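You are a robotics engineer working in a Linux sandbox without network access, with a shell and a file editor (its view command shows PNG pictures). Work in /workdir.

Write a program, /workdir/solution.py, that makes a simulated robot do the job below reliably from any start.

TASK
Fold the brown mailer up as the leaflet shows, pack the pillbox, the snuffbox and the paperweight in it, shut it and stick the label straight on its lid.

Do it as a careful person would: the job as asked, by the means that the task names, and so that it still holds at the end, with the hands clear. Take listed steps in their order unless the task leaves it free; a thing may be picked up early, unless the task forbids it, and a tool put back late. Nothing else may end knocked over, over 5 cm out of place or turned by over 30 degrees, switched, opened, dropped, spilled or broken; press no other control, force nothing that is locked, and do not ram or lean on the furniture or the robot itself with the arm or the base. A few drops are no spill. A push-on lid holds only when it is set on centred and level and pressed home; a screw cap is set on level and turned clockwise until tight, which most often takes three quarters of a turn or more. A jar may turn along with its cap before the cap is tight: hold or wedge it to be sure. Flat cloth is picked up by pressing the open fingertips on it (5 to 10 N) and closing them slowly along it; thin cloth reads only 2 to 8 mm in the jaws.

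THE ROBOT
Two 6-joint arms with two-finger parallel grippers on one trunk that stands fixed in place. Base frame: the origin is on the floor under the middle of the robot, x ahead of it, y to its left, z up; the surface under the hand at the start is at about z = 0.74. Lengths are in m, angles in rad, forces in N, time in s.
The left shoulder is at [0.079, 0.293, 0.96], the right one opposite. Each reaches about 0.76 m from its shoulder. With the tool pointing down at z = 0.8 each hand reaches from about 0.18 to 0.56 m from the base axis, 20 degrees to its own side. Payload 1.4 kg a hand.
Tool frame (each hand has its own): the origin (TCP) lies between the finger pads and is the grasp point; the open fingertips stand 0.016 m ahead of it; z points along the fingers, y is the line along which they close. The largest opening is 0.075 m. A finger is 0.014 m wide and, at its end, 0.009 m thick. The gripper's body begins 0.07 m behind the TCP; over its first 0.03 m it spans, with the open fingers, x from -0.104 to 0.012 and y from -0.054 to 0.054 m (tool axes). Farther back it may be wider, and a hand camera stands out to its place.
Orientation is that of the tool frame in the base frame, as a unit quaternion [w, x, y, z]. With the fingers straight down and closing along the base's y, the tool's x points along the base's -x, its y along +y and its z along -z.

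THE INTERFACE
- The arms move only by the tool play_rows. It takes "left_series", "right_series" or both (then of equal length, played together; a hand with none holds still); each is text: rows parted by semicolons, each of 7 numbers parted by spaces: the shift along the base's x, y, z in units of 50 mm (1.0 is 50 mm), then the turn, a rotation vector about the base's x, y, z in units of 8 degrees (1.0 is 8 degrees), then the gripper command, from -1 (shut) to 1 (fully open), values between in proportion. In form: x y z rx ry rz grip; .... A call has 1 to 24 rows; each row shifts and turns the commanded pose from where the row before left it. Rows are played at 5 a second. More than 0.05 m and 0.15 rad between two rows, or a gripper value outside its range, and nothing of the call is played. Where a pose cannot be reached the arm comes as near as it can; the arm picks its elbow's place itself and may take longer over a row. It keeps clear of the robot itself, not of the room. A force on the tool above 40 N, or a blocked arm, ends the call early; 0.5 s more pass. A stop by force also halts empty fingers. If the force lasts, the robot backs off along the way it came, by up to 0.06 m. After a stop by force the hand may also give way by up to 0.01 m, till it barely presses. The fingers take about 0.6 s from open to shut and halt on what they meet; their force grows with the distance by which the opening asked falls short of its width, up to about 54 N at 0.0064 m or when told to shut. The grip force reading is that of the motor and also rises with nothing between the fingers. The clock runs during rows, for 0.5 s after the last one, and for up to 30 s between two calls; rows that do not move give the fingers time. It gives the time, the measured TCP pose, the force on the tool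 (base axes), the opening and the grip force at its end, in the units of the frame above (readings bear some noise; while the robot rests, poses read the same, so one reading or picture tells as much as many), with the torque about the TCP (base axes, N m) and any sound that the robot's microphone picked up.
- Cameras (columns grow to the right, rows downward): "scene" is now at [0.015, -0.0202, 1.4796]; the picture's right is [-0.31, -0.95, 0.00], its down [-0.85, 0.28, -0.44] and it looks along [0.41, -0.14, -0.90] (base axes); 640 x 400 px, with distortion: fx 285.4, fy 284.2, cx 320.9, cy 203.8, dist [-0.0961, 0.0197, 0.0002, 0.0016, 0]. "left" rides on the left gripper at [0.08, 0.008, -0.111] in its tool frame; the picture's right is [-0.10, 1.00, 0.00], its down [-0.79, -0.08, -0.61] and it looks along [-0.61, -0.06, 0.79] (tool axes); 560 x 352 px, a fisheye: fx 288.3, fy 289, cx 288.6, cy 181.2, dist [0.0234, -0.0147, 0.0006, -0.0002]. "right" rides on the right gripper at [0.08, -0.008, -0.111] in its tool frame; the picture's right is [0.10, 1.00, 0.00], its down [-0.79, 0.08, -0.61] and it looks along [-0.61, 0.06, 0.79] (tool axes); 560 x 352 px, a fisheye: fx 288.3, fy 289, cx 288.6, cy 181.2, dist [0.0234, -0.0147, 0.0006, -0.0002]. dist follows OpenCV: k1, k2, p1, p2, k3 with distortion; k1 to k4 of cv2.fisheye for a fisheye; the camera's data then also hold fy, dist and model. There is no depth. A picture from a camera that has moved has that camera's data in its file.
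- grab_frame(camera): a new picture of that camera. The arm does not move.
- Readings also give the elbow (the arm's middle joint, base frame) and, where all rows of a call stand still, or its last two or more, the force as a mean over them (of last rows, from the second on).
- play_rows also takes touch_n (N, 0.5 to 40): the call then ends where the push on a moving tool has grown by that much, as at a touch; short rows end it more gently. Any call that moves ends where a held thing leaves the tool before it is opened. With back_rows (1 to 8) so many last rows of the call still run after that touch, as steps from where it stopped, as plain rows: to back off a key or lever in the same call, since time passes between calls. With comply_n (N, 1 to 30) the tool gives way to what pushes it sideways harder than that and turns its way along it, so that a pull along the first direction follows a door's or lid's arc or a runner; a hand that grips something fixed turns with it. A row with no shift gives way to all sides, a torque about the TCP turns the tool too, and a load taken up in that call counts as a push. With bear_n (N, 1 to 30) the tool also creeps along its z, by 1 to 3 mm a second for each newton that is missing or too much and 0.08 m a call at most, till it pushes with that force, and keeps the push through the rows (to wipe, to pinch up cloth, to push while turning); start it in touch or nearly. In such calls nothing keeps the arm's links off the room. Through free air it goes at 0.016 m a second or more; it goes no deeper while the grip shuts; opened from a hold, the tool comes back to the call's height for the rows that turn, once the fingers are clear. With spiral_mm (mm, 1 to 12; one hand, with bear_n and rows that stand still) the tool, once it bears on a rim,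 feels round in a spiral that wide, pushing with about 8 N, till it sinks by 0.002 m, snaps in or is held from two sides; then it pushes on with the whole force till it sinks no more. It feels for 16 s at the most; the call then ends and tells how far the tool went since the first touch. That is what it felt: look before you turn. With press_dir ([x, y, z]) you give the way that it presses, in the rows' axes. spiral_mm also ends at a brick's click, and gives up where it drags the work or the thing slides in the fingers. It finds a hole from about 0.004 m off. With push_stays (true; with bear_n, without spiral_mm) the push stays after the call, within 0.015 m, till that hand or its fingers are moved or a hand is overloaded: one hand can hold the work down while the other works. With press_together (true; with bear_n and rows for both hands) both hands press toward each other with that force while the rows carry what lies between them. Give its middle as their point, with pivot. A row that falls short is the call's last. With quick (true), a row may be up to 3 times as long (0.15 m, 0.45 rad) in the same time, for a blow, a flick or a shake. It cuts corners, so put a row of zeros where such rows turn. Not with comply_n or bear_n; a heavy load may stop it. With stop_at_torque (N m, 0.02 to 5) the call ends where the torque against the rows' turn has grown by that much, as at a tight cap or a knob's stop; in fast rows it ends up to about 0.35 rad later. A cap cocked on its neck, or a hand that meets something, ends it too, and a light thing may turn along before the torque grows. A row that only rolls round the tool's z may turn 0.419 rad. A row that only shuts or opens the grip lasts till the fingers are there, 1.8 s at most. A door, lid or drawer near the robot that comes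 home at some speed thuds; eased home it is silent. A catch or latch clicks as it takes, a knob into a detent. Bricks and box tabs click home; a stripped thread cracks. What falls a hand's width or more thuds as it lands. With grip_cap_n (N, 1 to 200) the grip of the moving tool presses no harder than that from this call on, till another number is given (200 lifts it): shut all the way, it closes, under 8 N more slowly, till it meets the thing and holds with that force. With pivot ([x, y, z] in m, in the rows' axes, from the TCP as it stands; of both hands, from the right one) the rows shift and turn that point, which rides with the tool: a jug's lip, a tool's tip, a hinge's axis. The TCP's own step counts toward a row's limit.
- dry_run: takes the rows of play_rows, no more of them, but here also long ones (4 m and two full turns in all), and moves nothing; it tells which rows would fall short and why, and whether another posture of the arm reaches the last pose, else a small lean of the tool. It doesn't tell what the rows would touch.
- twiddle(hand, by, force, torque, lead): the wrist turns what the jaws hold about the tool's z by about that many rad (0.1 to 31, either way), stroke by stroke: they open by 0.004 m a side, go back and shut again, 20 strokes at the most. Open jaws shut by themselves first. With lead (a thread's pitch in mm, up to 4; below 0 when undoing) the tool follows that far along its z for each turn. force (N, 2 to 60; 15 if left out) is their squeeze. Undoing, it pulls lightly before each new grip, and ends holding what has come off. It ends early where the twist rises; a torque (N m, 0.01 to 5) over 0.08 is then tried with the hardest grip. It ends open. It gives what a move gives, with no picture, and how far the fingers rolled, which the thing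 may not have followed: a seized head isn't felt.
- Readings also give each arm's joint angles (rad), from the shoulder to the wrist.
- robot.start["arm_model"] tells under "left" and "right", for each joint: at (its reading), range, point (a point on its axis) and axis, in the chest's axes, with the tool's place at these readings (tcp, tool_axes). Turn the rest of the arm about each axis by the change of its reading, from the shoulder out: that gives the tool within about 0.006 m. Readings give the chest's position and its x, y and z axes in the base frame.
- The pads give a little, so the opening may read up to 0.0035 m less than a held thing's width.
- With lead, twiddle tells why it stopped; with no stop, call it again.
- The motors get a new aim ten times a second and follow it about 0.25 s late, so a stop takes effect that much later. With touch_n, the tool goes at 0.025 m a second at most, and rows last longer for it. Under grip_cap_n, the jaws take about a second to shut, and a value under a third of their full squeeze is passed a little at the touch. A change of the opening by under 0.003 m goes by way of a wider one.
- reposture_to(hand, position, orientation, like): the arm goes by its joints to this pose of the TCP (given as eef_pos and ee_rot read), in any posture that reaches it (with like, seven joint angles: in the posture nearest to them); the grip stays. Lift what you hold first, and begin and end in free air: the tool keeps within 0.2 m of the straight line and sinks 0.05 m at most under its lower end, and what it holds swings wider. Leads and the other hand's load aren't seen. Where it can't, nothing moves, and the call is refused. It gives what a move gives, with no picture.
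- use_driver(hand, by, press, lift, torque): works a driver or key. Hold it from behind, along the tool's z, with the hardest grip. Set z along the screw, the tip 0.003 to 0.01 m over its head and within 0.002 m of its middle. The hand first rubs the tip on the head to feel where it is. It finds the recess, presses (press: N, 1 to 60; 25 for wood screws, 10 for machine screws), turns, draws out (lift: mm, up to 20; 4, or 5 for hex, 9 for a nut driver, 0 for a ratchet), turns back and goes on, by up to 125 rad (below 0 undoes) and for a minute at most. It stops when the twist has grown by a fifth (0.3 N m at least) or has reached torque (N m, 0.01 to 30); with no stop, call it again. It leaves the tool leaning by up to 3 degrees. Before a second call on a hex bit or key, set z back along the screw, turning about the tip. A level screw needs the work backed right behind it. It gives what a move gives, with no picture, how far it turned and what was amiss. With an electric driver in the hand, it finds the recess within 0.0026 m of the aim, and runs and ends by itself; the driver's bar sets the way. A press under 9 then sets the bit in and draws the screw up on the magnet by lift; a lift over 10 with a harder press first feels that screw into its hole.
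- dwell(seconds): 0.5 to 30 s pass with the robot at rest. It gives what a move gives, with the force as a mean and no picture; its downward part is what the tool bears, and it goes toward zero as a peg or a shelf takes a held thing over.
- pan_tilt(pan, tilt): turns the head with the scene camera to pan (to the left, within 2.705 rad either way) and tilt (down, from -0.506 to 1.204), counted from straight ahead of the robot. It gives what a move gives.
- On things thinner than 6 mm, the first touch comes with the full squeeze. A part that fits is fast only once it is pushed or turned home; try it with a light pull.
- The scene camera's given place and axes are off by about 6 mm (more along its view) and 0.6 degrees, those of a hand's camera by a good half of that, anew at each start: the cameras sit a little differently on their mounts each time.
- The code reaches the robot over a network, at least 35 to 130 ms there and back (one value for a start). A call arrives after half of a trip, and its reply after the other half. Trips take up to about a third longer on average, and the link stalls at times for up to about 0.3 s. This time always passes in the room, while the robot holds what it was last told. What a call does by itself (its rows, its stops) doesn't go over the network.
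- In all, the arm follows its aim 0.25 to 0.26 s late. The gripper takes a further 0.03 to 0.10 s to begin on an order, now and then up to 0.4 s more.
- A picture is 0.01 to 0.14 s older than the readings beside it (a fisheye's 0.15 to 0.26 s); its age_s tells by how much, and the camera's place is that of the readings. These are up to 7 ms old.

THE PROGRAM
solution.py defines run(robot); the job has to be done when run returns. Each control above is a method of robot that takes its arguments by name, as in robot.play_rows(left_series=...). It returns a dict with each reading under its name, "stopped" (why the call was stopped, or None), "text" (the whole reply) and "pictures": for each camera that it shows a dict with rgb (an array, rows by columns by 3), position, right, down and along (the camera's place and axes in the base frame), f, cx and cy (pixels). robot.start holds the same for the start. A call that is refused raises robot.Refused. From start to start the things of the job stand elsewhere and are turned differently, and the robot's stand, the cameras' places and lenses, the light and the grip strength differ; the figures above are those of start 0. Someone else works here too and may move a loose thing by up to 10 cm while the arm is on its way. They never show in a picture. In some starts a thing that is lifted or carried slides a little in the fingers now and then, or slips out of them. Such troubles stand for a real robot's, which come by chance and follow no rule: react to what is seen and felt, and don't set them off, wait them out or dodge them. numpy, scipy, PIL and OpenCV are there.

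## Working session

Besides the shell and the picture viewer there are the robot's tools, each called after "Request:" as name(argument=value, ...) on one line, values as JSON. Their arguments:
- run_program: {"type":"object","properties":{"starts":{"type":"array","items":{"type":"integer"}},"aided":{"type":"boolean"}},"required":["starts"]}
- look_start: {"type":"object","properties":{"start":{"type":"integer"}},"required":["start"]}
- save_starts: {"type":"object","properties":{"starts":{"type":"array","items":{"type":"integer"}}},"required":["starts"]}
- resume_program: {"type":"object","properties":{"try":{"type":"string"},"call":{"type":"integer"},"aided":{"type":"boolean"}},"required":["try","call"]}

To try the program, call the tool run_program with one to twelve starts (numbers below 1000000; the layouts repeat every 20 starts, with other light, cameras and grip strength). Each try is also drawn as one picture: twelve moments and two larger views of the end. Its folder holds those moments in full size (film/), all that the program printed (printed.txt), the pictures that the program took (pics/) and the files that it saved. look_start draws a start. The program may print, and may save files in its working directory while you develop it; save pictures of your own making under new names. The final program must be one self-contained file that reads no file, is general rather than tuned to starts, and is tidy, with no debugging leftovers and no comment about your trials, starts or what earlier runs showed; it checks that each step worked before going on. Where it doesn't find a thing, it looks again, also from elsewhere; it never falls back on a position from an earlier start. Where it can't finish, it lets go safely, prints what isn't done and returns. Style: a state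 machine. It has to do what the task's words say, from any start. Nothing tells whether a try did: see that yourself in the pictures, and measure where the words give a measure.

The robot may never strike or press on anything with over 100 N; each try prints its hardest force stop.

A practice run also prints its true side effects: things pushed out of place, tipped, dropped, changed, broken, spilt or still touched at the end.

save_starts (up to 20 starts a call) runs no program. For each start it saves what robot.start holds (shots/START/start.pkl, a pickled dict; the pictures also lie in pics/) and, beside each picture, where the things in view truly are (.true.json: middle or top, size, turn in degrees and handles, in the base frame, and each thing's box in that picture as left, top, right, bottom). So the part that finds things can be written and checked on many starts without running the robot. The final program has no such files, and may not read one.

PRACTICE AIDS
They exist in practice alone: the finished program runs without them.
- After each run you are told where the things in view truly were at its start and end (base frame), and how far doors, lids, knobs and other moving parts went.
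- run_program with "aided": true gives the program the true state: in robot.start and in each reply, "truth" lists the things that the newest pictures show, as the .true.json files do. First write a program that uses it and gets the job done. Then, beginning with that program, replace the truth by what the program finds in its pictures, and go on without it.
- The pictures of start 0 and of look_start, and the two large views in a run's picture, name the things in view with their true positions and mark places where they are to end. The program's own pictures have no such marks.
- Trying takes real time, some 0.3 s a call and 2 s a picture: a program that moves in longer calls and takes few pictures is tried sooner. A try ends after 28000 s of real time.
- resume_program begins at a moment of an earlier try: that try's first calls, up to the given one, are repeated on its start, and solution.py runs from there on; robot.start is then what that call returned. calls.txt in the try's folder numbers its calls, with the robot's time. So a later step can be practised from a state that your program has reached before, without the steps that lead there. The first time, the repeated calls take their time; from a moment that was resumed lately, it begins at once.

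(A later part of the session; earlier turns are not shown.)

```bash
cd /workdir && cat src/e_moves.py src/h_lid.py dev/e2.py dev/harness.py
```

```text
# ------------------------------------------------------------ basic moves

class Side:
    """The mailer's frame as one hand sees it, in mm: u towards the lid, w out to that hand's side, z up.

    An attitude is (yaw, lean along u, lean along w), in degrees; yaw 90 has the hand's camera outwards.
    A fourth angle, if given, pitches the hand so placed towards the lid.
    """

    def __init__(self, box, hand):
        self.box, self.hand, self.sign = box, hand, SIDE[hand]

    def pose(self, point, att):
        yaw, ahead, out, pitch = (*att, 0)[:4]
        axes = attitude(-self.sign * yaw, np.hypot(ahead, out), np.degrees(np.arctan2(self.sign * out, ahead)))
        return self.box * Pose(np.multiply(point, (MM, self.sign * MM, MM)), about(EY, pitch) @ axes)

    def vector(self, parts):
        return self.box.R @ np.multiply(parts, (1, self.sign, 1))

    def wrench(self, push, lever=(0, 0, 0)):
        """Force and torque at the tip point for a push that acts `lever` away from it."""
        return np.r_[self.vector(push), np.cross(self.vector(lever) * MM, self.vector(push))]

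    def leg(self, point, att, push=(0, 0, 0), gap=None):
        return Leg(self.pose(point, att), None if gap is None else gap * MM, self.wrench(push))

    def reach(self, att, direction):
        """How far the shut, rounded fingertips stand out from the tip point in this direction."""
        x, y, z = self.pose((0, 0, 0), att).R.T @ self.vector(direction)
        return 2 * abs(x) + 4.5 * abs(y) + 3 * (1 - z)

    def local(self, point):
        return self.box.local(point) * (1, self.sign, 1) / MM


def tilted(yaw, lean):
    """The attitude of a hand that leans towards its camera, so that its two fingertips stay level."""
    return yaw, -lean * cosd(yaw), lean * sind(yaw)


def hold_down(rig, side, point, att, force=24.0, gap=0, height=70):
    """Press on the card with the fingertips."""
    point, push = np.array(point, float), -force * EZ if np.isscalar(force) else force
    rows = rig.swing(side.hand, side.pose(point + height * EZ, att), gap * MM)
    rows += rig.line(side.hand, [side.leg(point + 12 * EZ, att)], after=rows[-1])
    rows += rig.line(side.hand, [side.leg(point, att), side.leg(point, att, push)], 0.04, after=rows[-1])
    return rig.play({side.hand: rows})


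def let_up(rig, hand, shift):
    """Rows that take the push off and draw the hand back."""
    return rig.line(hand, [Leg(None, push=NO_PUSH), rig.aimed(hand).shifted(shift)], 0.12)


def stroke(rig, hand, legs, speed=0.06, spin=35.0):
    """Move one hand through legs while the other, if it holds the card down, takes up its sideways push."""
    rows = {hand: rig.line(hand, legs, speed, spin)}
    holder, before = rig.row[OTHER[hand]], rig.row[hand].push[:3]
    if holder.push[2] < -5:
        lever = rig.aimed(hand).p - rig.aimed(OTHER[hand]).p
        change = [row.push[:3] - before for row in rows[hand]]
        rows[OTHER[hand]] = [holder._replace(push=holder.push - np.r_[0.35 * c[:2], 0, 0, 0, 0.45 * np.cross(lever, c)[2]]) for c in change]
    return rig.play(rows)


def slide(rig, box, goal, u, w):
    """Clamp the flat card by two opposite edges between the hands and slide it to the goal."""
    att, step, legs = (8, 0, 8), box.step_to(goal), {}
    count = 1 + int(abs(step[5]) / 0.15)
    for hand in HANDS:
        way = [Side(box.nudged(step * k / count), hand) for k in range(count + 1)]
        first, last = way[0], way[-1]
        clamps = [side.leg((u, w + 5, -1), att, (0, -5, -1.5)) for side in way]
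        rubs = [np.r_[1.5 * unit(b.pose.p - a.pose.p + 1e-9), 0, 0, 0] for a, b in zip(clamps, clamps[1:])]
        legs[hand] = [first.leg((u, w + 15, 10), att), first.leg((u, w + 13, -1), att, -1.5 * EZ), clamps[0]]
        legs[hand] += [clamp._replace(push=clamp.push + rub) for clamp, rub in zip(clamps, rubs[:1] + rubs)]
        legs[hand] += [clamps[-1], last.leg((u, w + 8, 0), att), last.leg((u, w + 18, 4), att), last.leg((u, w + 20, 60), att)]
    rig.play({hand: rig.swing(hand, Side(box, hand).pose((u, w + 15, 70), att), 0) for hand in HANDS})
    return rig.play(rig.together(legs, 0.05))


def shove(rig, box, goal):
    """Push the card away from the robot by the foot of its raised back wall."""
    att, first, last = (90, -38, 10), Side(box, 'right'), Side(goal, 'right')
    foot = np.array([WALL_U - first.reach(att, EX), 0, 14])
    rows = rig.swing('right', first.pose(foot + (-50, 20, 70), att), 0)
    rows += rig.line('right', [first.pose(foot - 12 * EX, att)], after=rows[-1])
    rows += rig.line('right', [first.pose(foot, att), last.pose(foot, att)], 0.04, after=rows[-1])
    rows += rig.line('right', [last.pose(foot + (-50, 20, 70), att)], after=rows[-1])
    return rig.play({'right': rows})


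# ------------------------------------------------------------------ the lid

LID_HEIGHT, LID_LENGTH = LID_U - WALL_U + CARD / 2, TUCK_U - LID_U
LID_MOMENT = 0.29
SHUT = [(0, 44, 39, 0, 8), (6, 57, 38, 0.3, 10), (13, 72, 37, 0.7, 13), (26, 90, 35, 1, 17), (42, 104, 33, 1, 21), (54, 113, 31, 1, 25),
        (62, 115, 29, 1, 28), (68, 113, 28, 0.9, 28), (72, 110, 26, 0.8, 28)]


def drag_box(rig, box, goal):
    """Pinch the folded box by its front wall and slide it to the goal."""
    point, att, step = np.array([-WALL_U - 2, 10, 30]), (90, 0, 30), box.step_to(goal)
    first, last, above = Side(box, 'right'), Side(goal, 'right'), np.array([0, 28, 50])
    rows = rig.swing('right', first.pose(point + 2 * above, att), 0.04)
    rig.play({'right': rows + rig.line('right', [first.pose(point, att)], after=rows[-1])})
    rig.grip('right', 0)
    way = [Side(box.nudged(step * share), 'right').pose(point, att) for share in np.linspace(0, 1, 5)[1:]]
    rig.move('right', way, 0.06, 20)
    rig.move('right', [last.leg(point, att, gap=20), last.leg(point + 1.5 * above, att)])


def block_box(rig, side):
    """Stand a fingertip against the front end of a side wall, so that the box cannot turn that way."""
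    att = (0, -20, 35)
    point = np.array([-36, OUTER_V + CARD / 2 + side.reach(att, -EY) - 1, 28])
    rows = rig.swing(side.hand, side.pose(point + (0, 50, 60), att), 0)
    rig.play({side.hand: rows + rig.line(side.hand, [side.pose(point + 12 * EY, att), side.pose(point, att)], after=rows[-1])})


def unblock_box(rig, side):
    rig.play({side.hand: let_up(rig, side.hand, side.vector((0, 60, 50)) * MM)})


def fold_wing(rig, side, back):
    """Pinch a wing of the upright lid and turn it far in, so that it springs back to square."""
    wall = Flap((WALL_U, WING_V, CARD / 2), EX, 108)
    wing, lean = Flap(wall.point(back), EY, 27, -EX), 48

    def leg(angle, gap=0, drawn=0):
        pose = side.pose(wing.point(angle), tilted(90 - angle, lean)) * Pose((0, 0, -drawn * MM))
        return Leg(pose, gap * MM, np.r_[0, 0, 0, 0.15 * side.sign * EZ * (angle > 100)])

    start = leg(0, 36, 50)
    rows = rig.swing(side.hand, leg(0, 36, 90).pose, start.gap)
    rig.play({side.hand: rows + rig.line(side.hand, [start, leg(0, 36)], after=rows[-1])})
    rig.move(side.hand, [leg(0)]); rig.grip(side.hand, 0); st(rig,side.box,'pinched')
    rig.move(side.hand, [leg(angle) for angle in np.linspace(0, 146, 12)[1:]], spin=40); st(rig,side.box,'turned')
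    rig.robot.dwell(seconds=5)
    rig.move(side.hand, [leg(angle) for angle in np.linspace(146, 88, 5)[1:]], spin=40); st(rig,side.box,'back')
    rig.move(side.hand, [leg(86, 24), leg(86, 24, 50)])


def fold_tuck(rig, side, back):
    """Pinch the tuck down to its hinge and bend it forwards."""
    hinge = Flap((WALL_U, 35, CARD / 2), EX, TUCK_U - WALL_U).point(back)
    tuck, first = Flap(hinge, EZ, 8, -EX), back - 90

    def leg(angle, gap, radius=8, give=0.0):
        push = np.array([2.5, 0, -6]) * (gap == 0) * np.clip(angle / 15, 0, 1) * give
        return side.leg(tuck.point(angle, radius), (90, 0, 22 - angle / 4.2, -angle), push, gap)

    start = leg(first + 8, 44, 66)
    rows = rig.swing(side.hand, start.pose.shifted(side.vector((-20, 40, 10)) * MM), start.gap)
    rig.play({side.hand: rows + rig.line(side.hand, [start, leg(first + 8, 44)], after=rows[-1])})
    rig.move(side.hand, [leg(first + 4, 0)], 0.02); rig.grip(side.hand, 0); st(rig,side.box,'pinched')
    rig.move(side.hand, [leg(angle, 0, give=1) for angle in (20, 40, 60, 80)], spin=30); st(rig,side.box,'bent')
    rig.robot.dwell(seconds=4)
    rig.move(side.hand, [leg(60, 0, give=0.4), leg(45, 0)], spin=30)
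    rig.grip(side.hand, 0.03)
    rig.move(side.hand, [leg(45, 30, 70)]); st(rig,side.box,'off')


def tuck_flap(lid):
    """The tuck, with the lid at this angle from the upright."""
    flap = Flap((WALL_U + 2, -55, LID_HEIGHT), EZ, LID_LENGTH, -EX)
    return Flap(flap.point(lid), flap.radial(lid), 50, flap.radial(lid + 90))


def shut_leg(side, lid, tuck, radius, load, lean, clear=0.0):
    """A fingertip on the tuck, with the push that bends both of the lid's hinges this far."""
    flap, att = tuck_flap(lid), (90, -lean, 35)
    behind = CARD / 2 + side.reach(att, flap.radial(tuck + 90)) + clear
    bend = LID_MOMENT * load / (radius * MM)
    bite = (bend * (radius + LID_LENGTH * cosd(tuck)) - LID_MOMENT * min(lid / 13, 1) / MM) / (LID_LENGTH * sind(tuck))
    return side.leg(flap.point(tuck, radius, behind), att, flap.push(tuck, bend, bite) * (clear == 0))


def back_box(rig, side):
    """Stand a fingertip behind the back wall, so that the box cannot slide away."""
    att = (89, 19, 52)
    point = np.array([WALL_U + 2 + side.reach(att, -EX), 72, 38])
    rows = rig.swing(side.hand, side.pose(point + (0, 90, 30), (85, 0, 45)), 0)
    rig.play({side.hand: rows + rig.line(side.hand, [side.pose(point + (9, 40, 5), (87, 10, 50)), side.pose(point + 8 * EX, att), side.pose(point, att)], after=rows[-1])})


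def unback_box(rig, side):
    here = side.local(rig.aimed(side.hand).p)
    rig.move(side.hand, [side.leg(here + (7, 40, 5), (87, 10, 50)), side.leg(here + (0, 90, 30), (85, 0, 45))], 0.12)


def shut_lid(rig, side):
    """Steer the tuck in behind the front wall with a fingertip, then press the lid home."""
    first = shut_leg(side, *SHUT[0], 22).pose
    rows = rig.swing(side.hand, first.shifted(side.vector((-15, 20, 15)) * MM), 0)
    rig.play({side.hand: rows + rig.line(side.hand, [first], after=rows[-1])})
    for key in SHUT:
        scene(side.box,('tuck','back'),**{**STATE,'lid':key[0],'tuck':key[1]})
        leg = shut_leg(side, *key); other = OTHER[side.hand]
        rows = rig.line(side.hand, [leg], 0.06)
        rig.play({side.hand: rows, other: [rig.row[other]._replace(push=np.r_[-0.5 * row.push[:2], 0, 0, 0, 0] * (row.push[:3] @ side.box.R[:, 0] > 0)) for row in rows]}); st(rig,side.box,key[:2])
    away = shut_leg(side, *SHUT[-1], 14).pose.shifted(0.007 * EZ); away = Leg(away, None, NO_PUSH)
    rows = rig.line(side.hand, [away], 0.05)
    rig.play({side.hand: rows, other: rig.line(other, [Leg(None, push=NO_PUSH)], least=len(rows))}); st(rig,side.box,'released')
    att = (90, -10, 25)
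    rig.move(side.hand, [side.pose((-65, -20, 115), att), side.pose((-32, 0, 112), att)], 0.12); st(rig,side.box,'above')
    rig.move(side.hand, [side.leg((-34, 0, 75), att, -2 * EZ)], 0.04); st(rig,side.box,'half')
    rig.move(side.hand, [side.leg((-36, 0, 57), att, -4 * EZ), side.leg((-36, 0, 56), att, -12 * EZ)], 0.04); st(rig,side.box,'pressed')
    rig.robot.dwell(seconds=5)
    rig.play({side.hand: let_up(rig, side.hand, 0.06 * EZ)}); st(rig,side.box,'let up')
STATE={'back':88,'front':86}
DRY='SCENE' in globals()
def run(robot):
    HIDE[0]='RBe LBe RFe LFe Ri Li Ro Lo Rt Lt'.split()
    rig,kw=restore(robot,'/workdir/runs/076_start16/p12.pkl'); state=STATE; box=kw['box']; side=Side(box,'right')
    for h in HANDS: state.update({h+' back ear':90,h+' front ear':90,h+' outer':90,h+' top':90,h+' inner':90,h+' wing':83})
    scene(box,('tuck',),**state)
    fold_tuck(rig,side,87); state['tuck']=48; park(rig); box=truebox(rig); side=Side(box,'right'); scene(box,('tuck','back'),**state)
    checkpoint(rig,'p13',box=box)
    back_box(rig,Side(box,'left')); st(rig,box,'backed')
    shut_lid(rig,side)
    unback_box(rig,Side(box,'left'))
    park(rig); rig.robot.dwell(seconds=10); snap(rig,'scene','shut'); st(rig,box,'end')
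    checkpoint(rig,'p14',box=truebox(rig))


# ---- DEV HARNESS
import pickle, os, time, traceback
np.set_printoptions(linewidth=200, suppress=True, precision=1)
class Spy:
    def __init__(s, robot, n=0): s.r=robot; s.start=robot.start; s.Refused=robot.Refused; s.n=n; s.truth={}
    def __getattr__(s, name):
        def call(**k):
            s.n+=1
            r=getattr(s.r,name)(**k)
            if r.get('truth') and name!='dry_run': s.truth={t['name'].replace('brown mailer ',''):t for t in r['truth']}
            if name=='play_rows':
                ex=[l for l in r['text'].split('\n') if not l.startswith(('left_','right_','clock','chest','head','left joints','right joints','stops so far'))]
                if ex or r['stopped']: print('   [call %d]'%s.n,r['stopped'],ex)
            return r
        return call
def checkpoint(rig, name, **kw):
    robot=rig.robot; rig.robot=None
    rig.reply={k:v for k,v in rig.reply.items() if k!='pictures'}
    pickle.dump(dict(rig=rig.__dict__|{'row':{h:tuple(r) for h,r in rig.row.items()},'arms':{h:a.__dict__|{'sightings':[]} for h,a in rig.arms.items()}},n=robot.n,kw=kw),open(name+'.pkl','wb'))
    rig.robot=robot; print('CHECKPOINT',name,'call',robot.n)
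def restore(robot, path):
    d=pickle.load(open(path,'rb')); rig=Rig.__new__(Rig); rig.__dict__.update(d['rig'])
    for h in HANDS:
        a=Arm.__new__(Arm); a.__dict__.update(rig.arms[h]); rig.arms[h]=a
    if hasattr(rig,'aim'):
        rig.row={h:(rig.aim[h],rig.gap[h],NO_PUSH) for h in HANDS}; rig.command=rig.__dict__.pop('aim'); rig.heading={h:np.zeros(6) for h in HANDS}
    rig.row={h:Row(r[0],r[1],np.r_[r[2],0,0,0][:6]) for h,r in rig.row.items()}
    rig.clicks=0; rig.robot=Spy(robot,d['n'])
    if robot.start and robot.start.get('clock',0)>0:
        old,rig.reply=rig.reply,robot.start
        if robot.start.get('truth'): rig.robot.truth={t['name'].replace('brown mailer ',''):t for t in robot.start['truth']}
        for h in HANDS:
            off=np.linalg.norm(np.subtract(old[h+'_eef_pos'],rig.reply[h+'_eef_pos']))
            if off>0.003: print('REPLAY OFF',h,off); rig.settle(h)
    return rig,d['kw']
def _mkpose(p,R): return Pose(p,R)
import sys, types
_m=types.ModuleType('devmod'); _m._mkpose=_mkpose; _mkpose.__module__='devmod'; sys.modules['devmod']=_m
Pose.__reduce__=lambda s:(_mkpose,(s.p,s.R))
SHORT={'right':'R','left':'L','outer':'o','inner':'i','wall':'','top':'t','front':'F','back':'B','ear':'e','lid':'lid','wing':'w','tuck':'tuck','flap':''}
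def angles(rig):
    T=rig.robot.truth
    s=' '.join('%s=%d'%(''.join(SHORT.get(w,w) for w in n.split()),t['now']) for n,t in sorted(T.items()) if 'now' in t and abs(t['now'])>=1)
    m=T.get('brown mailer')
    return s+(' | box %s %d t%d'%((np.array(m['centre'])*1000).astype(int),m['yaw']+90,m['tilt']) if m else '')
def truebox(rig):
    m=rig.robot.truth['brown mailer']; return Pose.level(m['centre'][0],m['centre'][1],m['yaw']+90)
def report(rig,box,tag,hands=HANDS):
    print(tag,*['%s %s F%s'%(h[0],box.local(rig.tip(h).p)*1000,np.array(rig.reply[h+'_wrist_force'])@box.R) for h in hands],'|',angles(rig))
def BP(box,u,v,z,yaw=0,lean=0,towards=0):
    return box*Pose(np.array([u,v,z])*MM,attitude(yaw,lean,towards))
def rep(rig,box,tag,hands=HANDS,look=False):
    if look: rig.look('scene')
    print(tag,*['%s %s d%s F%s'%(h[0],box.local(rig.tip(h).p)*1000,(rig.aimed(h).p-rig.tip(h).p)@box.R*1000,np.array(rig.reply[h+'_wrist_force'])@box.R) for h in hands],'|',angles(rig))
LOG=[]
def klog(rig):
    for h in HANDS:
        q=rig.joints(h); tip,pts,ax=rig.arms[h].chain(q); tcp=(tip*TIP.inverse()).p
        tau=np.cross(ax,tcp-pts)@np.array(rig.reply[h+'_wrist_force'])+ax@np.array(rig.reply[h+'_torque'])
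        LOG.append((h,rig.command[h]-q,tau,rig.heading[h].copy(),q))
    pickle.dump(LOG,open('klog.pkl','wb'))
def FP(box,u,v,z,yaw,lean,towards,y):
    "pose that puts the point (0,y,0) of the tip frame at u,v,z"
    return BP(box,u,v,z,yaw,lean,towards)*Pose((0,-y*MM,0))
def lag(rig,h):
    a=rig.arms[h]; s=a.read_pose(rig.joints(h)).step_to(a.read_pose(rig.command[h])); return 'lag %d mm %d deg'%(np.linalg.norm(s[:3])*1000,np.degrees(np.linalg.norm(s[3:])))
def st(rig,box,tag):
    print(tag,*['%s %s'%(h[0],Side(box,h).local(rig.tip(h).p).round()) for h in HANDS],'|',angles(rig))
def park(rig):
    rig.play({h:rig.swing(h,PARK[h]) for h in HANDS}); rig.look('scene')
def scene(box,touch=(),**a):
    if 'SCENE' in globals():
        a={k.replace('_',' '):v for k,v in a.items()}; TOUCH[0]=touch
        SCENE[0]=Scene(box,a)
def side_look(rig,box,hand='right'):
    if 'SCENE' in globals(): return
    S=Side(box,hand); rig.play({hand:rig.swing(hand,S.pose((10,250,150),(-90,0,0)))}); rig.look(hand); st(rig,box,'side'); rig.play({hand:rig.swing(hand,PARK[hand])})
def stepwise(box,on=True):
    "make stroke() play leg by leg, printing"
    G=globals(); G.setdefault('_stroke',G['stroke'])
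    def s(rig,hand,legs,*a,**k):
        for leg in legs:
            ok=_stroke(rig,hand,[leg],*a,**k); S=Side(box,hand)
            print('   aim',S.local(rig.aimed(hand).p).round(),'is',S.local(rig.tip(hand).p).round(),angles(rig))
        return ok
    G['stroke']=s if on else _stroke
HIDE=[()]
_angles=angles
def angles(rig): return ' '.join(w for w in _angles(rig).split() if w.split('=')[0] not in HIDE[0])
def snap(rig,cam,name):
    if 'SCENE' in globals(): return
    v=rig.look(cam)
    pickle.dump(dict(rgb=v.rgb,focal=v.focal,centre=v.centre,dist=v.dist,fisheye=v.fisheye,pose=(v.pose.p,v.pose.R),name=v.name,truth=rig.robot.truth,
        hands={h:(rig.tip(h).p,rig.tip(h).R,rig.opening(h),rig.joints(h)) for h in HANDS}),open('snap_%s.pkl'%name,'wb')); return v
def unsnap(path):
    d=pickle.load(open(path,'rb')); v=View(dict(rgb=d['rgb'],f=d['focal'][0],fy=d['focal'][1],cx=d['centre'][0]+.5,cy=d['centre'][1]+.5,dist=d['dist'],model='fisheye' if d['fisheye'] else ''),Pose(*d['pose']),d['name'])
    v.truth=d['truth']; v.hands=d['hands']; return v
```

```bash
cd /workdir && cat src/c0_model.py src/c_blank.py src/d_calib.py src/i_things.py
```

```text
# -------------------------------------------------------------- the mailer

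# The mailer's frame lies under the middle of its floor: u towards the lid, v to the left, z up.
CARD = 2.8
WALL_U, LID_U, TUCK_U = 51.5, 106.1, 206.1
EAR_V, WING_V, OUTER_V, TOP_V, INNER_V, TIP_V = 94.9, 87.0, 98.4, 153.3, 160.1, 213.9

Panel = namedtuple('Panel', 'parent hinge axis outline')


def make_panels():
    """Each panel as it lies in the flat blank (mm); a positive angle folds it up."""
    def mirrored(half):
        return half + [(u, -v) for u, v in half[::-1]]

    panels = {
        'floor': (None, (0, 0), EX, mirrored([(WALL_U, OUTER_V), (-WALL_U, OUTER_V)])),
        'front': ('floor', (-WALL_U, 0), EY, mirrored([(-WALL_U, EAR_V), (-106.7, EAR_V)])),
        'back': ('floor', (WALL_U, 0), -EY, mirrored([(LID_U, EAR_V), (WALL_U, EAR_V)])),
        'lid': ('back', (LID_U, 0), -EY, mirrored([(TUCK_U, WING_V), (LID_U, WING_V)])),
        'tuck': ('lid', (TUCK_U, 0), -EY, mirrored([(256.2, 61), (250, 77), (235, 82.9), (TUCK_U, 82.9)]))}
    ear = [(104.5, EAR_V), (103.6, 118.7), (88.6, 142.9), (55, 142.9), (55, EAR_V)]
    sided = {
        'front ear': ('front', EAR_V, [(-u, v) for u, v in ear[::-1]]),
        'back ear': ('back', EAR_V, ear),
        'wing': ('lid', WING_V, [(200, WING_V), (184.5, 133.6), (152.3, 133.6), (132.4, 121.2), (116, 105), (108.5, WING_V)]),
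        'outer': ('floor', OUTER_V, [(52.9, OUTER_V), (52.9, TOP_V), (-52.9, TOP_V), (-52.9, OUTER_V)]),
        'top': ('outer', TOP_V, [(49, TOP_V), (49, INNER_V), (-49, INNER_V), (-49, TOP_V)]),
        'inner': ('top', INNER_V, [(48.9, INNER_V), (46.3, TIP_V), (-46.3, TIP_V), (-48.9, INNER_V)])}
    for hand, side in SIDE.items():
        for name, (parent, hinge, outline) in sided.items():
            parent = f'{hand} {parent}' if parent in sided else parent
            panels[f'{hand} {name}'] = (parent, (0, side * hinge), side * EX, [(u, side * v) for u, v in outline[::side]])
    return {name: Panel(parent, np.r_[hinge, CARD / 2] * MM, axis, np.c_[outline, [CARD / 2] * len(outline)] * MM)
            for name, (parent, hinge, axis, outline) in panels.items()}


PANELS = make_panels()


def panel_poses(box, angles):
    """For each panel, the placement that takes it from the flat blank to where it is."""
    poses = {None: box}
    for name, panel in PANELS.items():
        R = about(panel.axis, angles.get(name, 0.0))
        poses[name] = poses[panel.parent] * Pose(panel.hinge - R @ panel.hinge, R)
    del poses[None]
    return poses


# ---------------------------------------------------------- the flat blank


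BLANK_EDGES = [[(256.2, 0), (256.2, 61)], [(235, 82.9), (211, 82.9)],
               [(198.9, 91), (184.5, 133.6), (152.3, 133.6), (132.4, 121.2)],
               [(104.5, 99), (103.6, 118.7), (88.6, 142.9), (58, 142.9)],
               [(48.9, 158), (46.3, 213.9), (13, 213.9)], [(-13, 213.9), (-46.3, 213.9), (-48.9, 158)],
               [(-58, 142.9), (-88.6, 142.9), (-103.6, 118.7), (-104.5, 99)], [(-106.7, 93), (-106.7, 13)]]
BLANK_HALF = [(256, 68), (242, 83), (207, 85), (199, 88), (184, 134), (152, 134), (108, 96), (104, 119), (89, 143),
              (53, 143), (49, 154), (46, 214), (-46, 214), (-49, 154), (-53, 143), (-89, 143), (-104, 119), (-107, 95)]
BLANK_SHAPE = np.array(BLANK_HALF + [(u, -v) for u, v in BLANK_HALF[::-1]]) * MM


def blank_outline():
    """Points along the blank's cut edges, with their outward directions."""
    points, outward = [], []
    for chain in BLANK_EDGES:
        chain = np.array(chain, float)
        for a, b in zip(chain, chain[1:]):
            count, along = int(np.linalg.norm(b - a) / 4), unit(b - a)
            for t in (np.arange(count) + 0.5) / count:
                u, v = a + t * (b - a)
                points += [(u, v, 0), (u, -v, 0)]
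                outward += [(along[1], -along[0], 0), (along[1], along[0], 0)]
    return np.array(points) * MM, np.array(outward)


def search_blank(view, around, reach, yaws):
    """The level pose near `around` at which the blank's shape fits the picture best, and how well."""
    cell, half = 0.003, 0.29
    size = int(2 * half / cell)
    ticks = np.arange(-reach - half, reach + half, cell)
    grid = np.stack([*np.meshgrid(around.p[0] + ticks, around.p[1] + ticks), np.full((len(ticks),) * 2, TABLE_Z)], -1)
    evidence = view.sample(view.card * 1.0 - view.table, view.project(grid))
    best = (-np.inf, None)
    for yaw in yaws:
        shape = np.zeros((size, size), np.uint8)
        corners = (BLANK_SHAPE @ about(EZ, yaw)[:2, :2].T + half) / cell
        cv2.fillPoly(shape, [np.round(corners * 8).astype(np.int32)], 1, shift=3)
        rim = cv2.dilate(shape, np.ones((17, 17), np.uint8))
        scores = cv2.matchTemplate(evidence, 2.0 * shape.astype(np.float32) - rim, cv2.TM_CCORR) / rim.sum()
        _, score, _, (column, row) = cv2.minMaxLoc(scores)
        if score > best[0]:
            best = score, Pose.level(around.p[0] - reach + column * cell, around.p[1] - reach + row * cell, yaw)
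    return best[1], best[0]


def card_edges(view, pixels, normals, reach):
    """Along each normal, the offset at which card gives way to table, and whether it does."""
    offsets = np.arange(-reach - 4, reach + 4.1, 0.5)
    spots = pixels[:, None] + offsets[:, None] * normals[:, None]
    warmth, red = view.sample(view.warmth, spots, np.nan), view.sample(view.red, spots, np.nan)
    fits = (red[:, :-12] > 0.025) & (red[:, :-12] < 0.17) & (red[:, 12:] < -0.05)
    strength = np.where(fits, warmth[:, 4:-8] - warmth[:, 8:-4] - 0.3 * np.abs(offsets[6:-6]), -np.inf)
    first = np.nan_to_num(strength, nan=-np.inf).argmax(axis=1)
    window = np.take_along_axis(warmth, first[:, None] + np.arange(13), axis=1)
    share = (window - window[:, -1:]) / np.maximum(window[:, :1] - window[:, -1:], 1)
    found = offsets[first] + 0.5 * (share.sum(axis=1) - 0.5)
    return found, fits.any(axis=1) & np.isfinite(found)


def camera_from_blank(view, blank, camera, reaches=(12, 8, 5, 3, 3), spread=(0.02, 0.06)):
    """The camera's pose by the flat blank's outline, with the weight matrix of that measure."""
    points, outward = blank_outline()
    points, outward = blank.apply(points), outward @ blank.R.T
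    facing = ((camera.p - points) * outward).sum(axis=1) > 0
    points[:, 2] += np.where(facing, 0.5 * MM, 2.1 * MM)
    step, spread = np.zeros(6), np.repeat(spread, 3)
    for reach in reaches:
        pose = camera.nudged(step)
        pixels, normals = view.normals(points, np.cross(outward, EZ), pose)
        normals *= np.sign(((view.project(points + MM * outward, pose) - pixels) * normals).sum(axis=1))[:, None]
        offsets, seen = card_edges(view, pixels, normals, reach)
        if seen.sum() < 70:
            return None, None
        found = (pixels + offsets[:, None] * normals)[seen]

        def residuals(s):
            misses = ((view.project(points[seen], camera.nudged(s)) - found) * normals[seen]).sum(axis=1)
            return np.r_[misses, s / spread * 0.5]

        fit = least_squares(residuals, step, loss='cauchy', f_scale=reach / 6, x_scale=spread)
        step = fit.x
    if np.median(np.abs(fit.fun[:-6])) > 0.4:
        return None, None
    doubt = np.linalg.inv(fit.jac.T @ fit.jac / 0.25) + np.diag([0.0005] * 3 + [0.001] * 3) ** 2
    return camera.nudged(step), np.linalg.cholesky(np.linalg.inv(doubt)).T


# ------------------------------------------------------------- calibration

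PARK = {'left': Pose((0.24, 0.40, 0.97), DOWN), 'right': Pose((0.24, -0.40, 0.97), DOWN)}
CALIBRATION_VIEWS = [(0, 0, 0, 0.30), (45, 25, -90, 0.27), (90, 0, 0, 0.29), (70, 30, 180, 0.25),
                     (0, 30, -90, 0.25), (-60, 30, -120, 0.26), (-70, 10, -90, 0.28), (20, 15, 150, 0.27)]


def looking_at(hand, target, yaw, lean, towards, distance):
    """The tip pose that has the target in its camera's view; angles are given for the right hand."""
    R = attitude(-SIDE[hand] * yaw, lean, -SIDE[hand] * towards)
    return Pose(target - R @ (np.array([-0.42, 0, 0.907]) * distance + (0.08, 0, -0.127)), R)


def calibrate_hand(rig, hand, blank):
    arm, views = rig.arms[hand], []
    target = blank.apply((0.05, 0.04 * SIDE[hand], 0))
    target[0] = max(target[0], 0.35)
    for spec in CALIBRATION_VIEWS:
        pose = looking_at(hand, target, *spec)
        pose.p[0] = max(pose.p[0], 0.28)
        rig.play({hand: rig.swing(hand, pose, OPENING)})
        rig.grip(hand, OPENING)
        view = rig.look(hand)
        views.append(view)
        seen, _ = search_blank(view, blank, 0.045, blank.yaw + np.arange(-8, 9, 2))
        camera, weight = camera_from_blank(view, blank, blank * seen.inverse() * view.pose)
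        if camera is not None:
            print(hand,spec,view.pose.step_to(camera)*1000)
            arm.sightings.append((view.joints, camera, weight))
            arm.calibrate()
    arm.mount = fit_mount(views, arm.given_mount)
    print(arm.given_mount.step_to(arm.mount)*1000, arm.calibrate(), arm.errors*1000)


# ---------------------------------------------------------- things to pack

Thing = namedtuple('Thing', 'width length height place')
THINGS = {'pillbox': Thing(40, 40, 22, (8, -45, 35)),
          'paperweight': Thing(38, 38, 23, (8, 45, 35)),
          'snuffbox': Thing(34, 50, 22, (-12, 0, 29))}
GRASP_HEIGHT = 11 * MM


def grasp_pose(spot, yaw, lean):
    """The tip pose that has a thing standing on this spot between the left hand's pads."""
    return Pose(spot + GRASP_HEIGHT * EZ, attitude(yaw, lean, yaw + 180)) * Pose((0, 0, 6 * MM))


def pick(rig, name, grasp):
    """Grasp a thing and lift it a little. Tells whether it is in the hand."""
    width = THINGS[name].width * MM
    rig.move('left', [Leg(grasp.shifted(0.035 * EZ), width + 0.026), grasp], 0.07)
    rig.grip('left', 0)
    lifted = rig.move('left', [grasp.shifted(0.025 * EZ)], 0.06, carrying=True)
    print('  picked', name, rig.opening('left'), rig.reply['left_wrist_force'])
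    return lifted and abs(rig.opening('left') - width) < 0.006


def put_down(rig, name, way):
    """Carry the thing along the way, let it go at the end and draw the hand up. Tells whether it got there."""
    if not rig.move('left', way[:-1], 0.12, carrying=True):
        return False
    print('  above', (rig.tip('left').p - rig.aimed('left').p) / MM)
    rig.move('left', way[-1:], 0.05, carrying=True)
    print('  down', (rig.tip('left').p - rig.aimed('left').p) / MM, rig.opening('left'))
    rig.grip('left', (THINGS[name].width + 6) * MM)
    rig.move('left', way[-2:-1])
    return True


def pack(rig, name, box, yaw):
    u, v, lean = THINGS[name].place
    goal = grasp_pose(box.apply(np.array([u, v, CARD]) * MM), box.yaw, lean)
    beside = grasp_pose(box.apply((-0.03, 0.17, 0.07)), box.yaw, lean)
    rig.play({'left': rig.swing('left', beside, 0)}) if 0 else None
    return put_down(rig, name, [rig.aimed('left').shifted(0.04 * EZ), beside, goal.shifted(box.R @ (-0.004, 0, 0.068)), goal])
```

```bash
cd /workdir && cat src/f_walls.py src/g_sides.py
```

```text
# ------------------------------------------------- front and back walls

class Flap:
    """A flap in a Side's terms. Unfolded, it runs from the point `hinge` in the direction `out`; it folds towards `up`."""

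    def __init__(self, hinge, out, radius, up=EZ, along=EY):
        self.hinge, self.out, self.radius = np.array(hinge, float), np.array(out, float), radius
        self.up, self.along = up, along

    def radial(self, angle):
        return self.out * cosd(angle) + self.up * sind(angle)

    def point(self, angle, radius=None, behind=0.0):
        """A point on the flap, by default on its edge, or a little behind its outer face."""
        return self.hinge + (radius or self.radius) * self.radial(angle) - behind * self.radial(angle + 90)

    def push(self, angle, bend, bite=0.0):
        """A force from its parts round the hinge and towards it."""
        return bend * self.radial(angle + 90) - bite * self.radial(angle)


def ear_flap(wall, angle):
    """The ear of the front or back wall, with that wall at this angle."""
    way = 1 if wall == 'back' else -1
    wall = Flap((way * WALL_U, EAR_V, CARD / 2), way * EX, 55)
    return Flap(wall.hinge, EY, 48, wall.radial(angle + 90), wall.radial(angle))


def lift_edge(rig, side, flap, att, bite, bend, top, rest=0.0, roll=15, slant=0.0):
    """Push on a flap's cut edge with the side of a fingertip, carry the edge up by friction, and let it back."""
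    att = np.array(att, float)
    foot = flap.point(rest) * (1, 1, 0) + side.reach(att, -flap.out) * flap.out + (side.reach(att, -EZ) - 1) * EZ
    stroke(rig, side.hand, [side.leg(foot + 8 * flap.out + 10 * EZ, att), side.leg(foot + 5 * flap.out, att, -1.5 * EZ),
                            side.leg(foot - 2 * flap.out, att, -3 * flap.out - 1.5 * EZ),
                            side.leg(foot, att, slant * EY - 0.85 * bite * flap.out - 1.5 * EZ)], 0.04)
    offset = side.local(rig.tip(side.hand).p) - flap.point(rest)
    print('  start', offset)
    angles = np.r_[rest + np.array([0, 4, 8, 13]), np.linspace(rest + 20, top, int((top - rest) / 10))]
    legs = []
    for angle in angles:
        share = min((angle - rest) / 16, 1)
        push = flap.push(angle, bend * share, bite) + slant * cosd(angle) * EY
        legs.append(side.leg(flap.point(angle) + offset, att + np.r_[0, flap.out[:2]] * roll * share, push))
    stroke(rig, side.hand, legs)
    print('  top', side.local(rig.tip(side.hand).p), globals()['angles'](rig))
    back = np.linspace(top, 0.45 * top, 4)
    legs = [side.leg(flap.point(angle) + offset + k * 4 * flap.out, att) for k, angle in enumerate(back)]
    stroke(rig, side.hand, legs + [side.leg(flap.point(back[-1]) + offset + 28 * flap.out, att)], 0.1)


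def press_over(rig, side, flap, way, rest, top, hold):
    """Hook a fingertip behind a raised flap, press the flap over to `top`, hold it there and let it back.

    The way gives, at some angles of the flap, the tip's (radius, distance behind the flap) and the hand's attitude.
    """
    def leg(angle, push=True, clear=0.0, wide=0.0):
        radius, behind, w, moment, bite, *att = (np.interp(angle, list(way), part) for part in zip(*way.values()))
        force = moment / (radius * MM) * np.clip((angle - rest) / 35, 0, 1)
        return side.leg(flap.point(angle, radius + wide, behind) + w * flap.along - clear * unit(flap.radial(angle + 90) * (1, 1, 0)), att, flap.push(angle, force, bite * force + 0.7) * push)

    def drawn(pose):
        return pose * Pose((0, 0, -0.06))

    first = leg(rest, False, 14, 6).pose
    rows = rig.swing(side.hand, drawn(first), 0)
    rig.play({side.hand: rows + rig.line(side.hand, [first], after=rows[-1])})
    stroke(rig, side.hand, [leg(angle) for angle in np.linspace(rest, top, 2 + int((top - rest) / 10))])
    print('  top', side.local(rig.tip(side.hand).p), side.local(rig.aimed(side.hand).p), angles(rig))
    rig.robot.dwell(seconds=hold)
    legs = [leg(angle, False) for angle in np.linspace(top - 10, 100, 4)] + [leg(88, False, 3), leg(78, False, 8)]
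    stroke(rig, side.hand, legs + [drawn(legs[-1].pose)], 0.1)


BACK_WAY = {10: (150, 17, 86, 0.33, 0.3, -70, 0, 30, 0),
            36: (137, 37, 84, 0.33, 0.3, -70, 0, 30, 0),
            60: (122, 30, 82, 0.33, 0.3, -70, 0, 30, 0),
            90: (105, 15, 76, 0.33, 0.6, -70, 6, 30, 0),
            108: (78, 9, 70, 0.33, 0.9, -70, 16, 32, 0),
            122: (56, 7, 66, 0.34, 0.9, -70, 16, 28, 0),
            135: (54, 6, 66, 0.38, 0.5, -70, 10, 20, 0),
            155: (54, 5, 66, 0.62, 0.3, -70, 0, 12, 0)}
FRONT_WAY = {44: (47, 15, -78, 0.33, 0.3, 70, 0, 41, -9),
             70: (41, 10, -78, 0.33, 0.3, 70, 0, 41, -12),
             90: (39, 7, -78, 0.33, 0.3, 70, 0, 41, -15),
             132: (41, 6, -78, 0.38, 0.3, 70, 0, 41, -9),
             155: (42, 5, -78, 0.6, 0.2, 70, 0, 41, -6)}


def pinch_up_front(rig, box, back):
    """Tip the blank back by its lid, pinch the raised front wall and bend it up against the table."""
    tipper, pincher = Side(box, 'left'), Side(box, 'right')
    lid, att = Flap((WALL_U, 35, 1.4), EX, 118), (80, -38, 20)
    tips = [tipper.leg(lid.point(back - a, behind=-1.4 - tipper.reach(att, EX)), att) for a in (-10, 0, 8, 16, 23.5)]
    lean, gap, wall = 42, 50, Flap((-WALL_U, 65, 1.4), -EX, 16)
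    jaws, across = (90, 0, 15, -lean), np.array([cosd(lean), 0, sind(lean)]) * gap / 2
    under = wall.point(90 - lean)
    before = under + (-52, 0, 8)
    rows = rig.swing('right', pincher.pose(before + across + (10, 20, 70), jaws), gap * MM)
    rig.play({'right': rows + rig.line('right', [pincher.leg(before + across, jaws)], after=rows[-1])})
    aside = tips[0].pose.shifted(tipper.vector((-15, 130, 20)) * MM)
    rows = rig.swing('left', aside, 0)
    rig.play({'left': rows + rig.line('left', tips[:1], 0.12, after=rows[-1])})
    rig.move('left', tips[1:], 0.04); st(rig,box,'tipped')
    rig.move('right', [pincher.leg(under + across, jaws)], 0.04); st(rig,box,'under')

    def leg(angle, bend=1.0):
        return Leg(pincher.pose(wall.point(angle), jaws[:3] + (angle - 90,)), None,
                   pincher.wrench(-3.5 * bend * EZ, wall.hinge + 103 * EX - wall.point(angle)))

    rig.move('left', tips[-2:-1], 0.04)
    rig.move('right', [pincher.leg(under + across / 2, jaws, gap=gap / 2), leg(90 - lean)._replace(gap=0)], 0.02); st(rig,box,'pinched')
    rig.move('left', tips[-3::-1] + [aside], 0.12); rig.play({'left': rig.swing('left', PARK['left'])})
    rig.move('right', [leg(a) for a in (52, 60, 70, 80, 92)], 0.04, 25); st(rig,box,'up')
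    rig.robot.dwell(seconds=3)
    rig.move('right', [leg(80, 0.5), leg(65, 0), leg(55, 0)], 0.04, 25); st(rig,box,'back')
    rig.grip('right', 0.02)
    rig.move('right', [pincher.pose(wall.point(55, 75) + 10 * EZ, jaws[:3] + (-35,))], 0.08); st(rig,box,'off')


# ------------------------------------------------------ ears and side walls

EAR_WAY = {'front': {-20: (42, 9, 8, 0.07, 0.5, -75, -20, 15, 0),
                     20: (41, 9, 9, 0.07, 0.7, -75, -20, 17, 0),
                     45: (39, 9, 10, 0.07, 0.6, -75, -18, 20, 0),
                     90: (37, 6, 12, 0.08, 0.3, -75, -5, 22, 0),
                     125: (35, 8, 14, 0.08, 0.2, -80, 4, 26, 0),
                     160: (35, 9, 14, 0.09, 0.2, -80, 6, 27, 0)},
           'back': {-20: (42, 22, 13, 0.06, 0.5, -40, -28, 37, 0),
                    0: (40, 18, 13, 0.06, 0.5, -40, -28, 35, 0),
                    45: (37, 8, 13, 0.06, 0.4, -42, -35, 34, 0),
                    90: (35, 7, 14, 0.07, 0.2, -55, -38, 25, 0),
                    125: (35, 8, 15, 0.08, 0.2, -68, -36, 10, 0),
                    150: (35, 8, 15, 0.08, 0.2, -70, -36, 5, 0)}}


def fold_ears(rig, box, hand, state):
    """Sweep one side's two ears far into the box, so that they spring back to square."""
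    side = Side(box, hand)
    hold_down(rig, Side(box, OTHER[hand]), (-3, 180, 3), tilted(108, 10), 18, 50)
    for wall in ('back', 'front'):
        scene(box,(hand+' back ear',hand+' front ear'),**state)
        press_over(rig, side, ear_flap(wall, state[wall]), EAR_WAY[wall], state.get(f'{hand} {wall} ear', 0), 142, 5); st(rig,box,'ear')
        state[f'{hand} {wall} ear']=90; scene(box,**state)
        rig.move(hand, [side.pose((-40, 190, 130), (-30, -10, 25))], 0.15)
    rig.play({OTHER[hand]: let_up(rig, OTHER[hand], 0.09 * EZ)})


SIDE_U, ROLL_REACH = 3, 28
SIDE_FLAP = Flap((SIDE_U, OUTER_V, CARD / 2), EY, TIP_V + 2 - OUTER_V)
CREASE = [(3, 0, 5.3, -3), (8, 0.3, 5.3, -8), (14, 1, 5.3, -14), (21, 2.5, 5.3, -20), (29, 3.3, 5.3, -22), (34, 3.5, 5.3, -20)]
RAISE = [(7, 0.5, 3.5, 8), (12, 1, 4, 9), (18, 2, 4, 11), (25, 3, 3.5, 13), (33, 4, 2.8, 16), (42, 5, 2, 19), (52, 6, 1.2, 22),
         (64, 7, 0.6, 24), (76, 8, 0.4, 26), (88, 9, 0.4, 26), (100, 10, 0.4, 26)]
ROLL = [(22, 32, 29, 30, None, 0, 0), (45, 34, 31, 32, None, 0.5, 0), (65, 38, 33, 34, None, 1.5, 0), (82, 42, 34, 36, 12, 1.8, 0.6),
        (92, 52, 35, 36, 24, 2.5, 2), (92, 76, 35, 30, 8, 2.5, 5), (92, 95, 36, 22, 0, 2.5, 6), (92, 120, 37, 12, -1, 2.5, 5.5),
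        (92, 145, 37, 4, -1, 2, 3), (92, 160, 37, 1, -1, 2, 2)]


def hold_floor(rig, box, hand):
    return hold_down(rig, Side(box, hand), (-1, 39, 3), (96, -15, 29), 16, 0, 90)


def leave_floor(rig, side):
    legs = [Leg(None, push=NO_PUSH), side.pose((-1, 55, 35), (96, -15, 32)), side.pose((-10, 95, 100), (96, -15, 36)), side.pose((-20, 190, 150), (70, -10, 25))]
    rig.move(side.hand, legs, 0.15)


def crease_side(rig, side):
    """Lift a flat side strip by its cut edge, so that it keeps a kink and its edge stays off the table."""
    att, down = (0, -23, 0), -1.2 * EZ
    foot = SIDE_FLAP.point(0) * (1, 1, 0) + side.reach(att, -EY) * EY + (side.reach(att, -EZ) - 0.3) * EZ
    rig.play({side.hand: rig.swing(side.hand, side.pose(foot + (0, 15, 60), att), 0)})
    legs = [side.leg(foot + (0, 7, 10), att), side.leg(foot + 3 * EY, att, down), side.leg(foot - 2 * EY, att, down - 3 * EY)]
    stroke(rig, side.hand, legs + [side.leg(foot - EY, att, down + (rub, -4.5, 0)) for rub in (3, -3, 0)], 0.04)
    offset = side.local(rig.tip(side.hand).p) - SIDE_FLAP.point(0); print('  start',offset)
    legs = [side.leg(SIDE_FLAP.point(angle, SIDE_FLAP.radius - short) + offset, (0, -23, lean),
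                     SIDE_FLAP.push(angle, 1.6 * min(1, angle / 20), bite)) for angle, short, bite, lean in CREASE]
    stroke(rig, side.hand, legs); st(rig,side.box,'creased')
    rig.robot.dwell(seconds=1.5)
    stroke(rig, side.hand, [legs[3]._replace(push=NO_PUSH), side.pose(SIDE_FLAP.point(12) + 16 * EY, att)], 0.08); st(rig,side.box,'rest')


def raise_side(rig, side):
    """Carry a side strip's kinked edge up on a fingertip till the wall nearly stands, and let it spring back."""
    att = (0, -20, 8)
    foot = SIDE_FLAP.point(0) + (side.reach(att, -EY) - 3) * EY + 5 * EZ
    rig.play({side.hand: rig.swing(side.hand, side.pose(foot + (0, 22, 35), att), 0)})
    stroke(rig, side.hand, [side.leg(foot + (0, 12, 3), att), side.leg(foot, att, -3.5 * EY)], 0.06)
    offset = side.local(rig.tip(side.hand).p) - SIDE_FLAP.point(RAISE[0][0]); print('  start',offset)
    legs = [side.leg(SIDE_FLAP.point(angle, SIDE_FLAP.radius - short) + offset * (1, 1, 1 - angle / 130), (0, -20 - max(0, angle - 46) / 5, lean),
                     SIDE_FLAP.push(angle, 1.6 * min(1, (angle - 5) / 14), bite)) for angle, short, bite, lean in RAISE]
    stroke(rig, side.hand, legs); st(rig,side.box,'top')
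    rig.robot.dwell(seconds=2)
    stroke(rig, side.hand, [leg._replace(push=NO_PUSH) for leg in legs[-2:-7:-1]] + [legs[-6].pose.shifted(side.vector((0, 8, -5)) * MM)], 0.1); st(rig,side.box,'rest')


def strip_point(outer, bend, reach, behind=0.0):
    """A point by a side wall's inner panel, `reach` from its hinge, with the wall folded by these angles."""
    strip = Flap((SIDE_U, OUTER_V, CARD / 2), EY, TOP_V - OUTER_V)
    hinge = strip.point(outer) + (INNER_V - TOP_V) * strip.radial(outer + min(0.8 * bend, 92))
    return hinge + reach * strip.radial(outer + bend) - behind * strip.radial(outer + bend + 90)


def roll_leg(side, outer, bend, back, lean, clear, inward, down):
    """The inner fingertip on the inner panel's back, the other one `clear` of the upright wall, or shut."""
    axes = side.box.R @ about(EX, -side.sign * lean) @ attitude(0, back, 180)
    point = strip_point(outer, bend, ROLL_REACH, 4.8)
    gap = 0 if clear is None else max(0, (OUTER_V + CARD / 2 + clear - point[1]) / cosd(lean) - 3.3)
    shift = axes[:, 1] * side.sign * (gap / 2 + 3.3) + 3 * axes[:, 2]
    return Leg(Pose(side.pose(point, (0, 0, 0)).p + shift * MM, axes), gap * MM, side.wrench((0.4 * down, -inward, -down)))


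def roll_side(rig, side):
    """Roll a raised side strip over the ears and squeeze its tab along the floor into the slot."""
    legs = [roll_leg(side, *key) for key in ROLL]
    stroke(rig, side.hand, legs[:8]); st(rig,side.box,'over')
    rig.robot.dwell(seconds=4)
    stroke(rig, side.hand, legs[8:]); st(rig,side.box,'down')


def lock_side(rig, side):
    """Squeeze a rolled wall, and rock the hand so that the inner finger drives the tab down. Tells whether it clicked."""
    def leg(lean, down=0.0, twist=0.0, gap=0, z=26):
        leg = side.leg((SIDE_U, EAR_V + 0.5, z), (0, -35, lean), (0.2 * down, 0, -down), gap)
        return leg._replace(push=leg.push + np.r_[0, 0, 0, side.box.R @ EX * side.sign * twist])

    clicks, other = rig.clicks, Side(side.box, OTHER[side.hand])
    rig.move(side.hand, [leg(0)])
    rig.grip(side.hand, 0); st(rig,side.box,'hard')
    if rig.row[other.hand].push.any():
        leave_floor(rig, other)
    for lean, twist in ((-3, 1.0), (-7, 1.6), (-12, 1.6), (-17, 1.6)):
        if rig.clicks == clicks:
            rig.move(side.hand, [leg(lean, 10, twist)]); st(rig,side.box,'rock')
    locked = rig.clicks > clicks
    gap = 22 if locked else 70
    rig.grip(side.hand, 0.016); st(rig,side.box,'open')
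    rig.move(side.hand, [leg(0, gap=gap, z=30)])
    rig.move(side.hand, [side.leg((SIDE_U - 25, EAR_V, 100), (0, -33, 0))], 0.1); st(rig,side.box,'out')
    return locked


def nudge_walls(rig, side, back):
    """Push the front wall and pull the back wall upright, where the friction in their creases keeps them."""
    att = (0, -20, 15)
    front = np.array([-WALL_U - CARD / 2 - side.reach(att, EX), 60, 46])
    rows = rig.swing(side.hand, side.pose(front + (-25, 10, 45), att), 0)
    rows += rig.line(side.hand, [side.leg(front - 20 * EX, att)], after=rows[-1])
    rig.play({side.hand: rows})
    stroke(rig, side.hand, [side.leg(front + 2 * EX, att, 3 * EX)], 0.03); st(rig,side.box,'front')
    stroke(rig, side.hand, [side.leg(front - 12 * EX, att)], 0.02)
    hook, wing = (-10, -15, 42), Flap((WALL_U, 116, CARD / 2), EX, 108)
    behind, out = wing.point(back, behind=22), 42 * EY
    legs = [side.pose(front + (-25, 30, 45), att), side.pose((0, 165, 125), hook), side.pose(behind + out, hook), side.pose(behind, hook)]
    rig.move(side.hand, legs, 0.15); st(rig,side.box,'behind')
    stroke(rig, side.hand, [side.leg(wing.point(98, behind=7), hook, -0.7 * EX)], 0.05); st(rig,side.box,'back')
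    stroke(rig, side.hand, [side.leg(wing.point(84, behind=12), hook)], 0.025)
    rig.move(side.hand, [side.pose(wing.point(84, behind=12) + out, hook), side.pose((3, 220, 90), (0, -20, 20))], 0.15); st(rig,side.box,'nudged')
```

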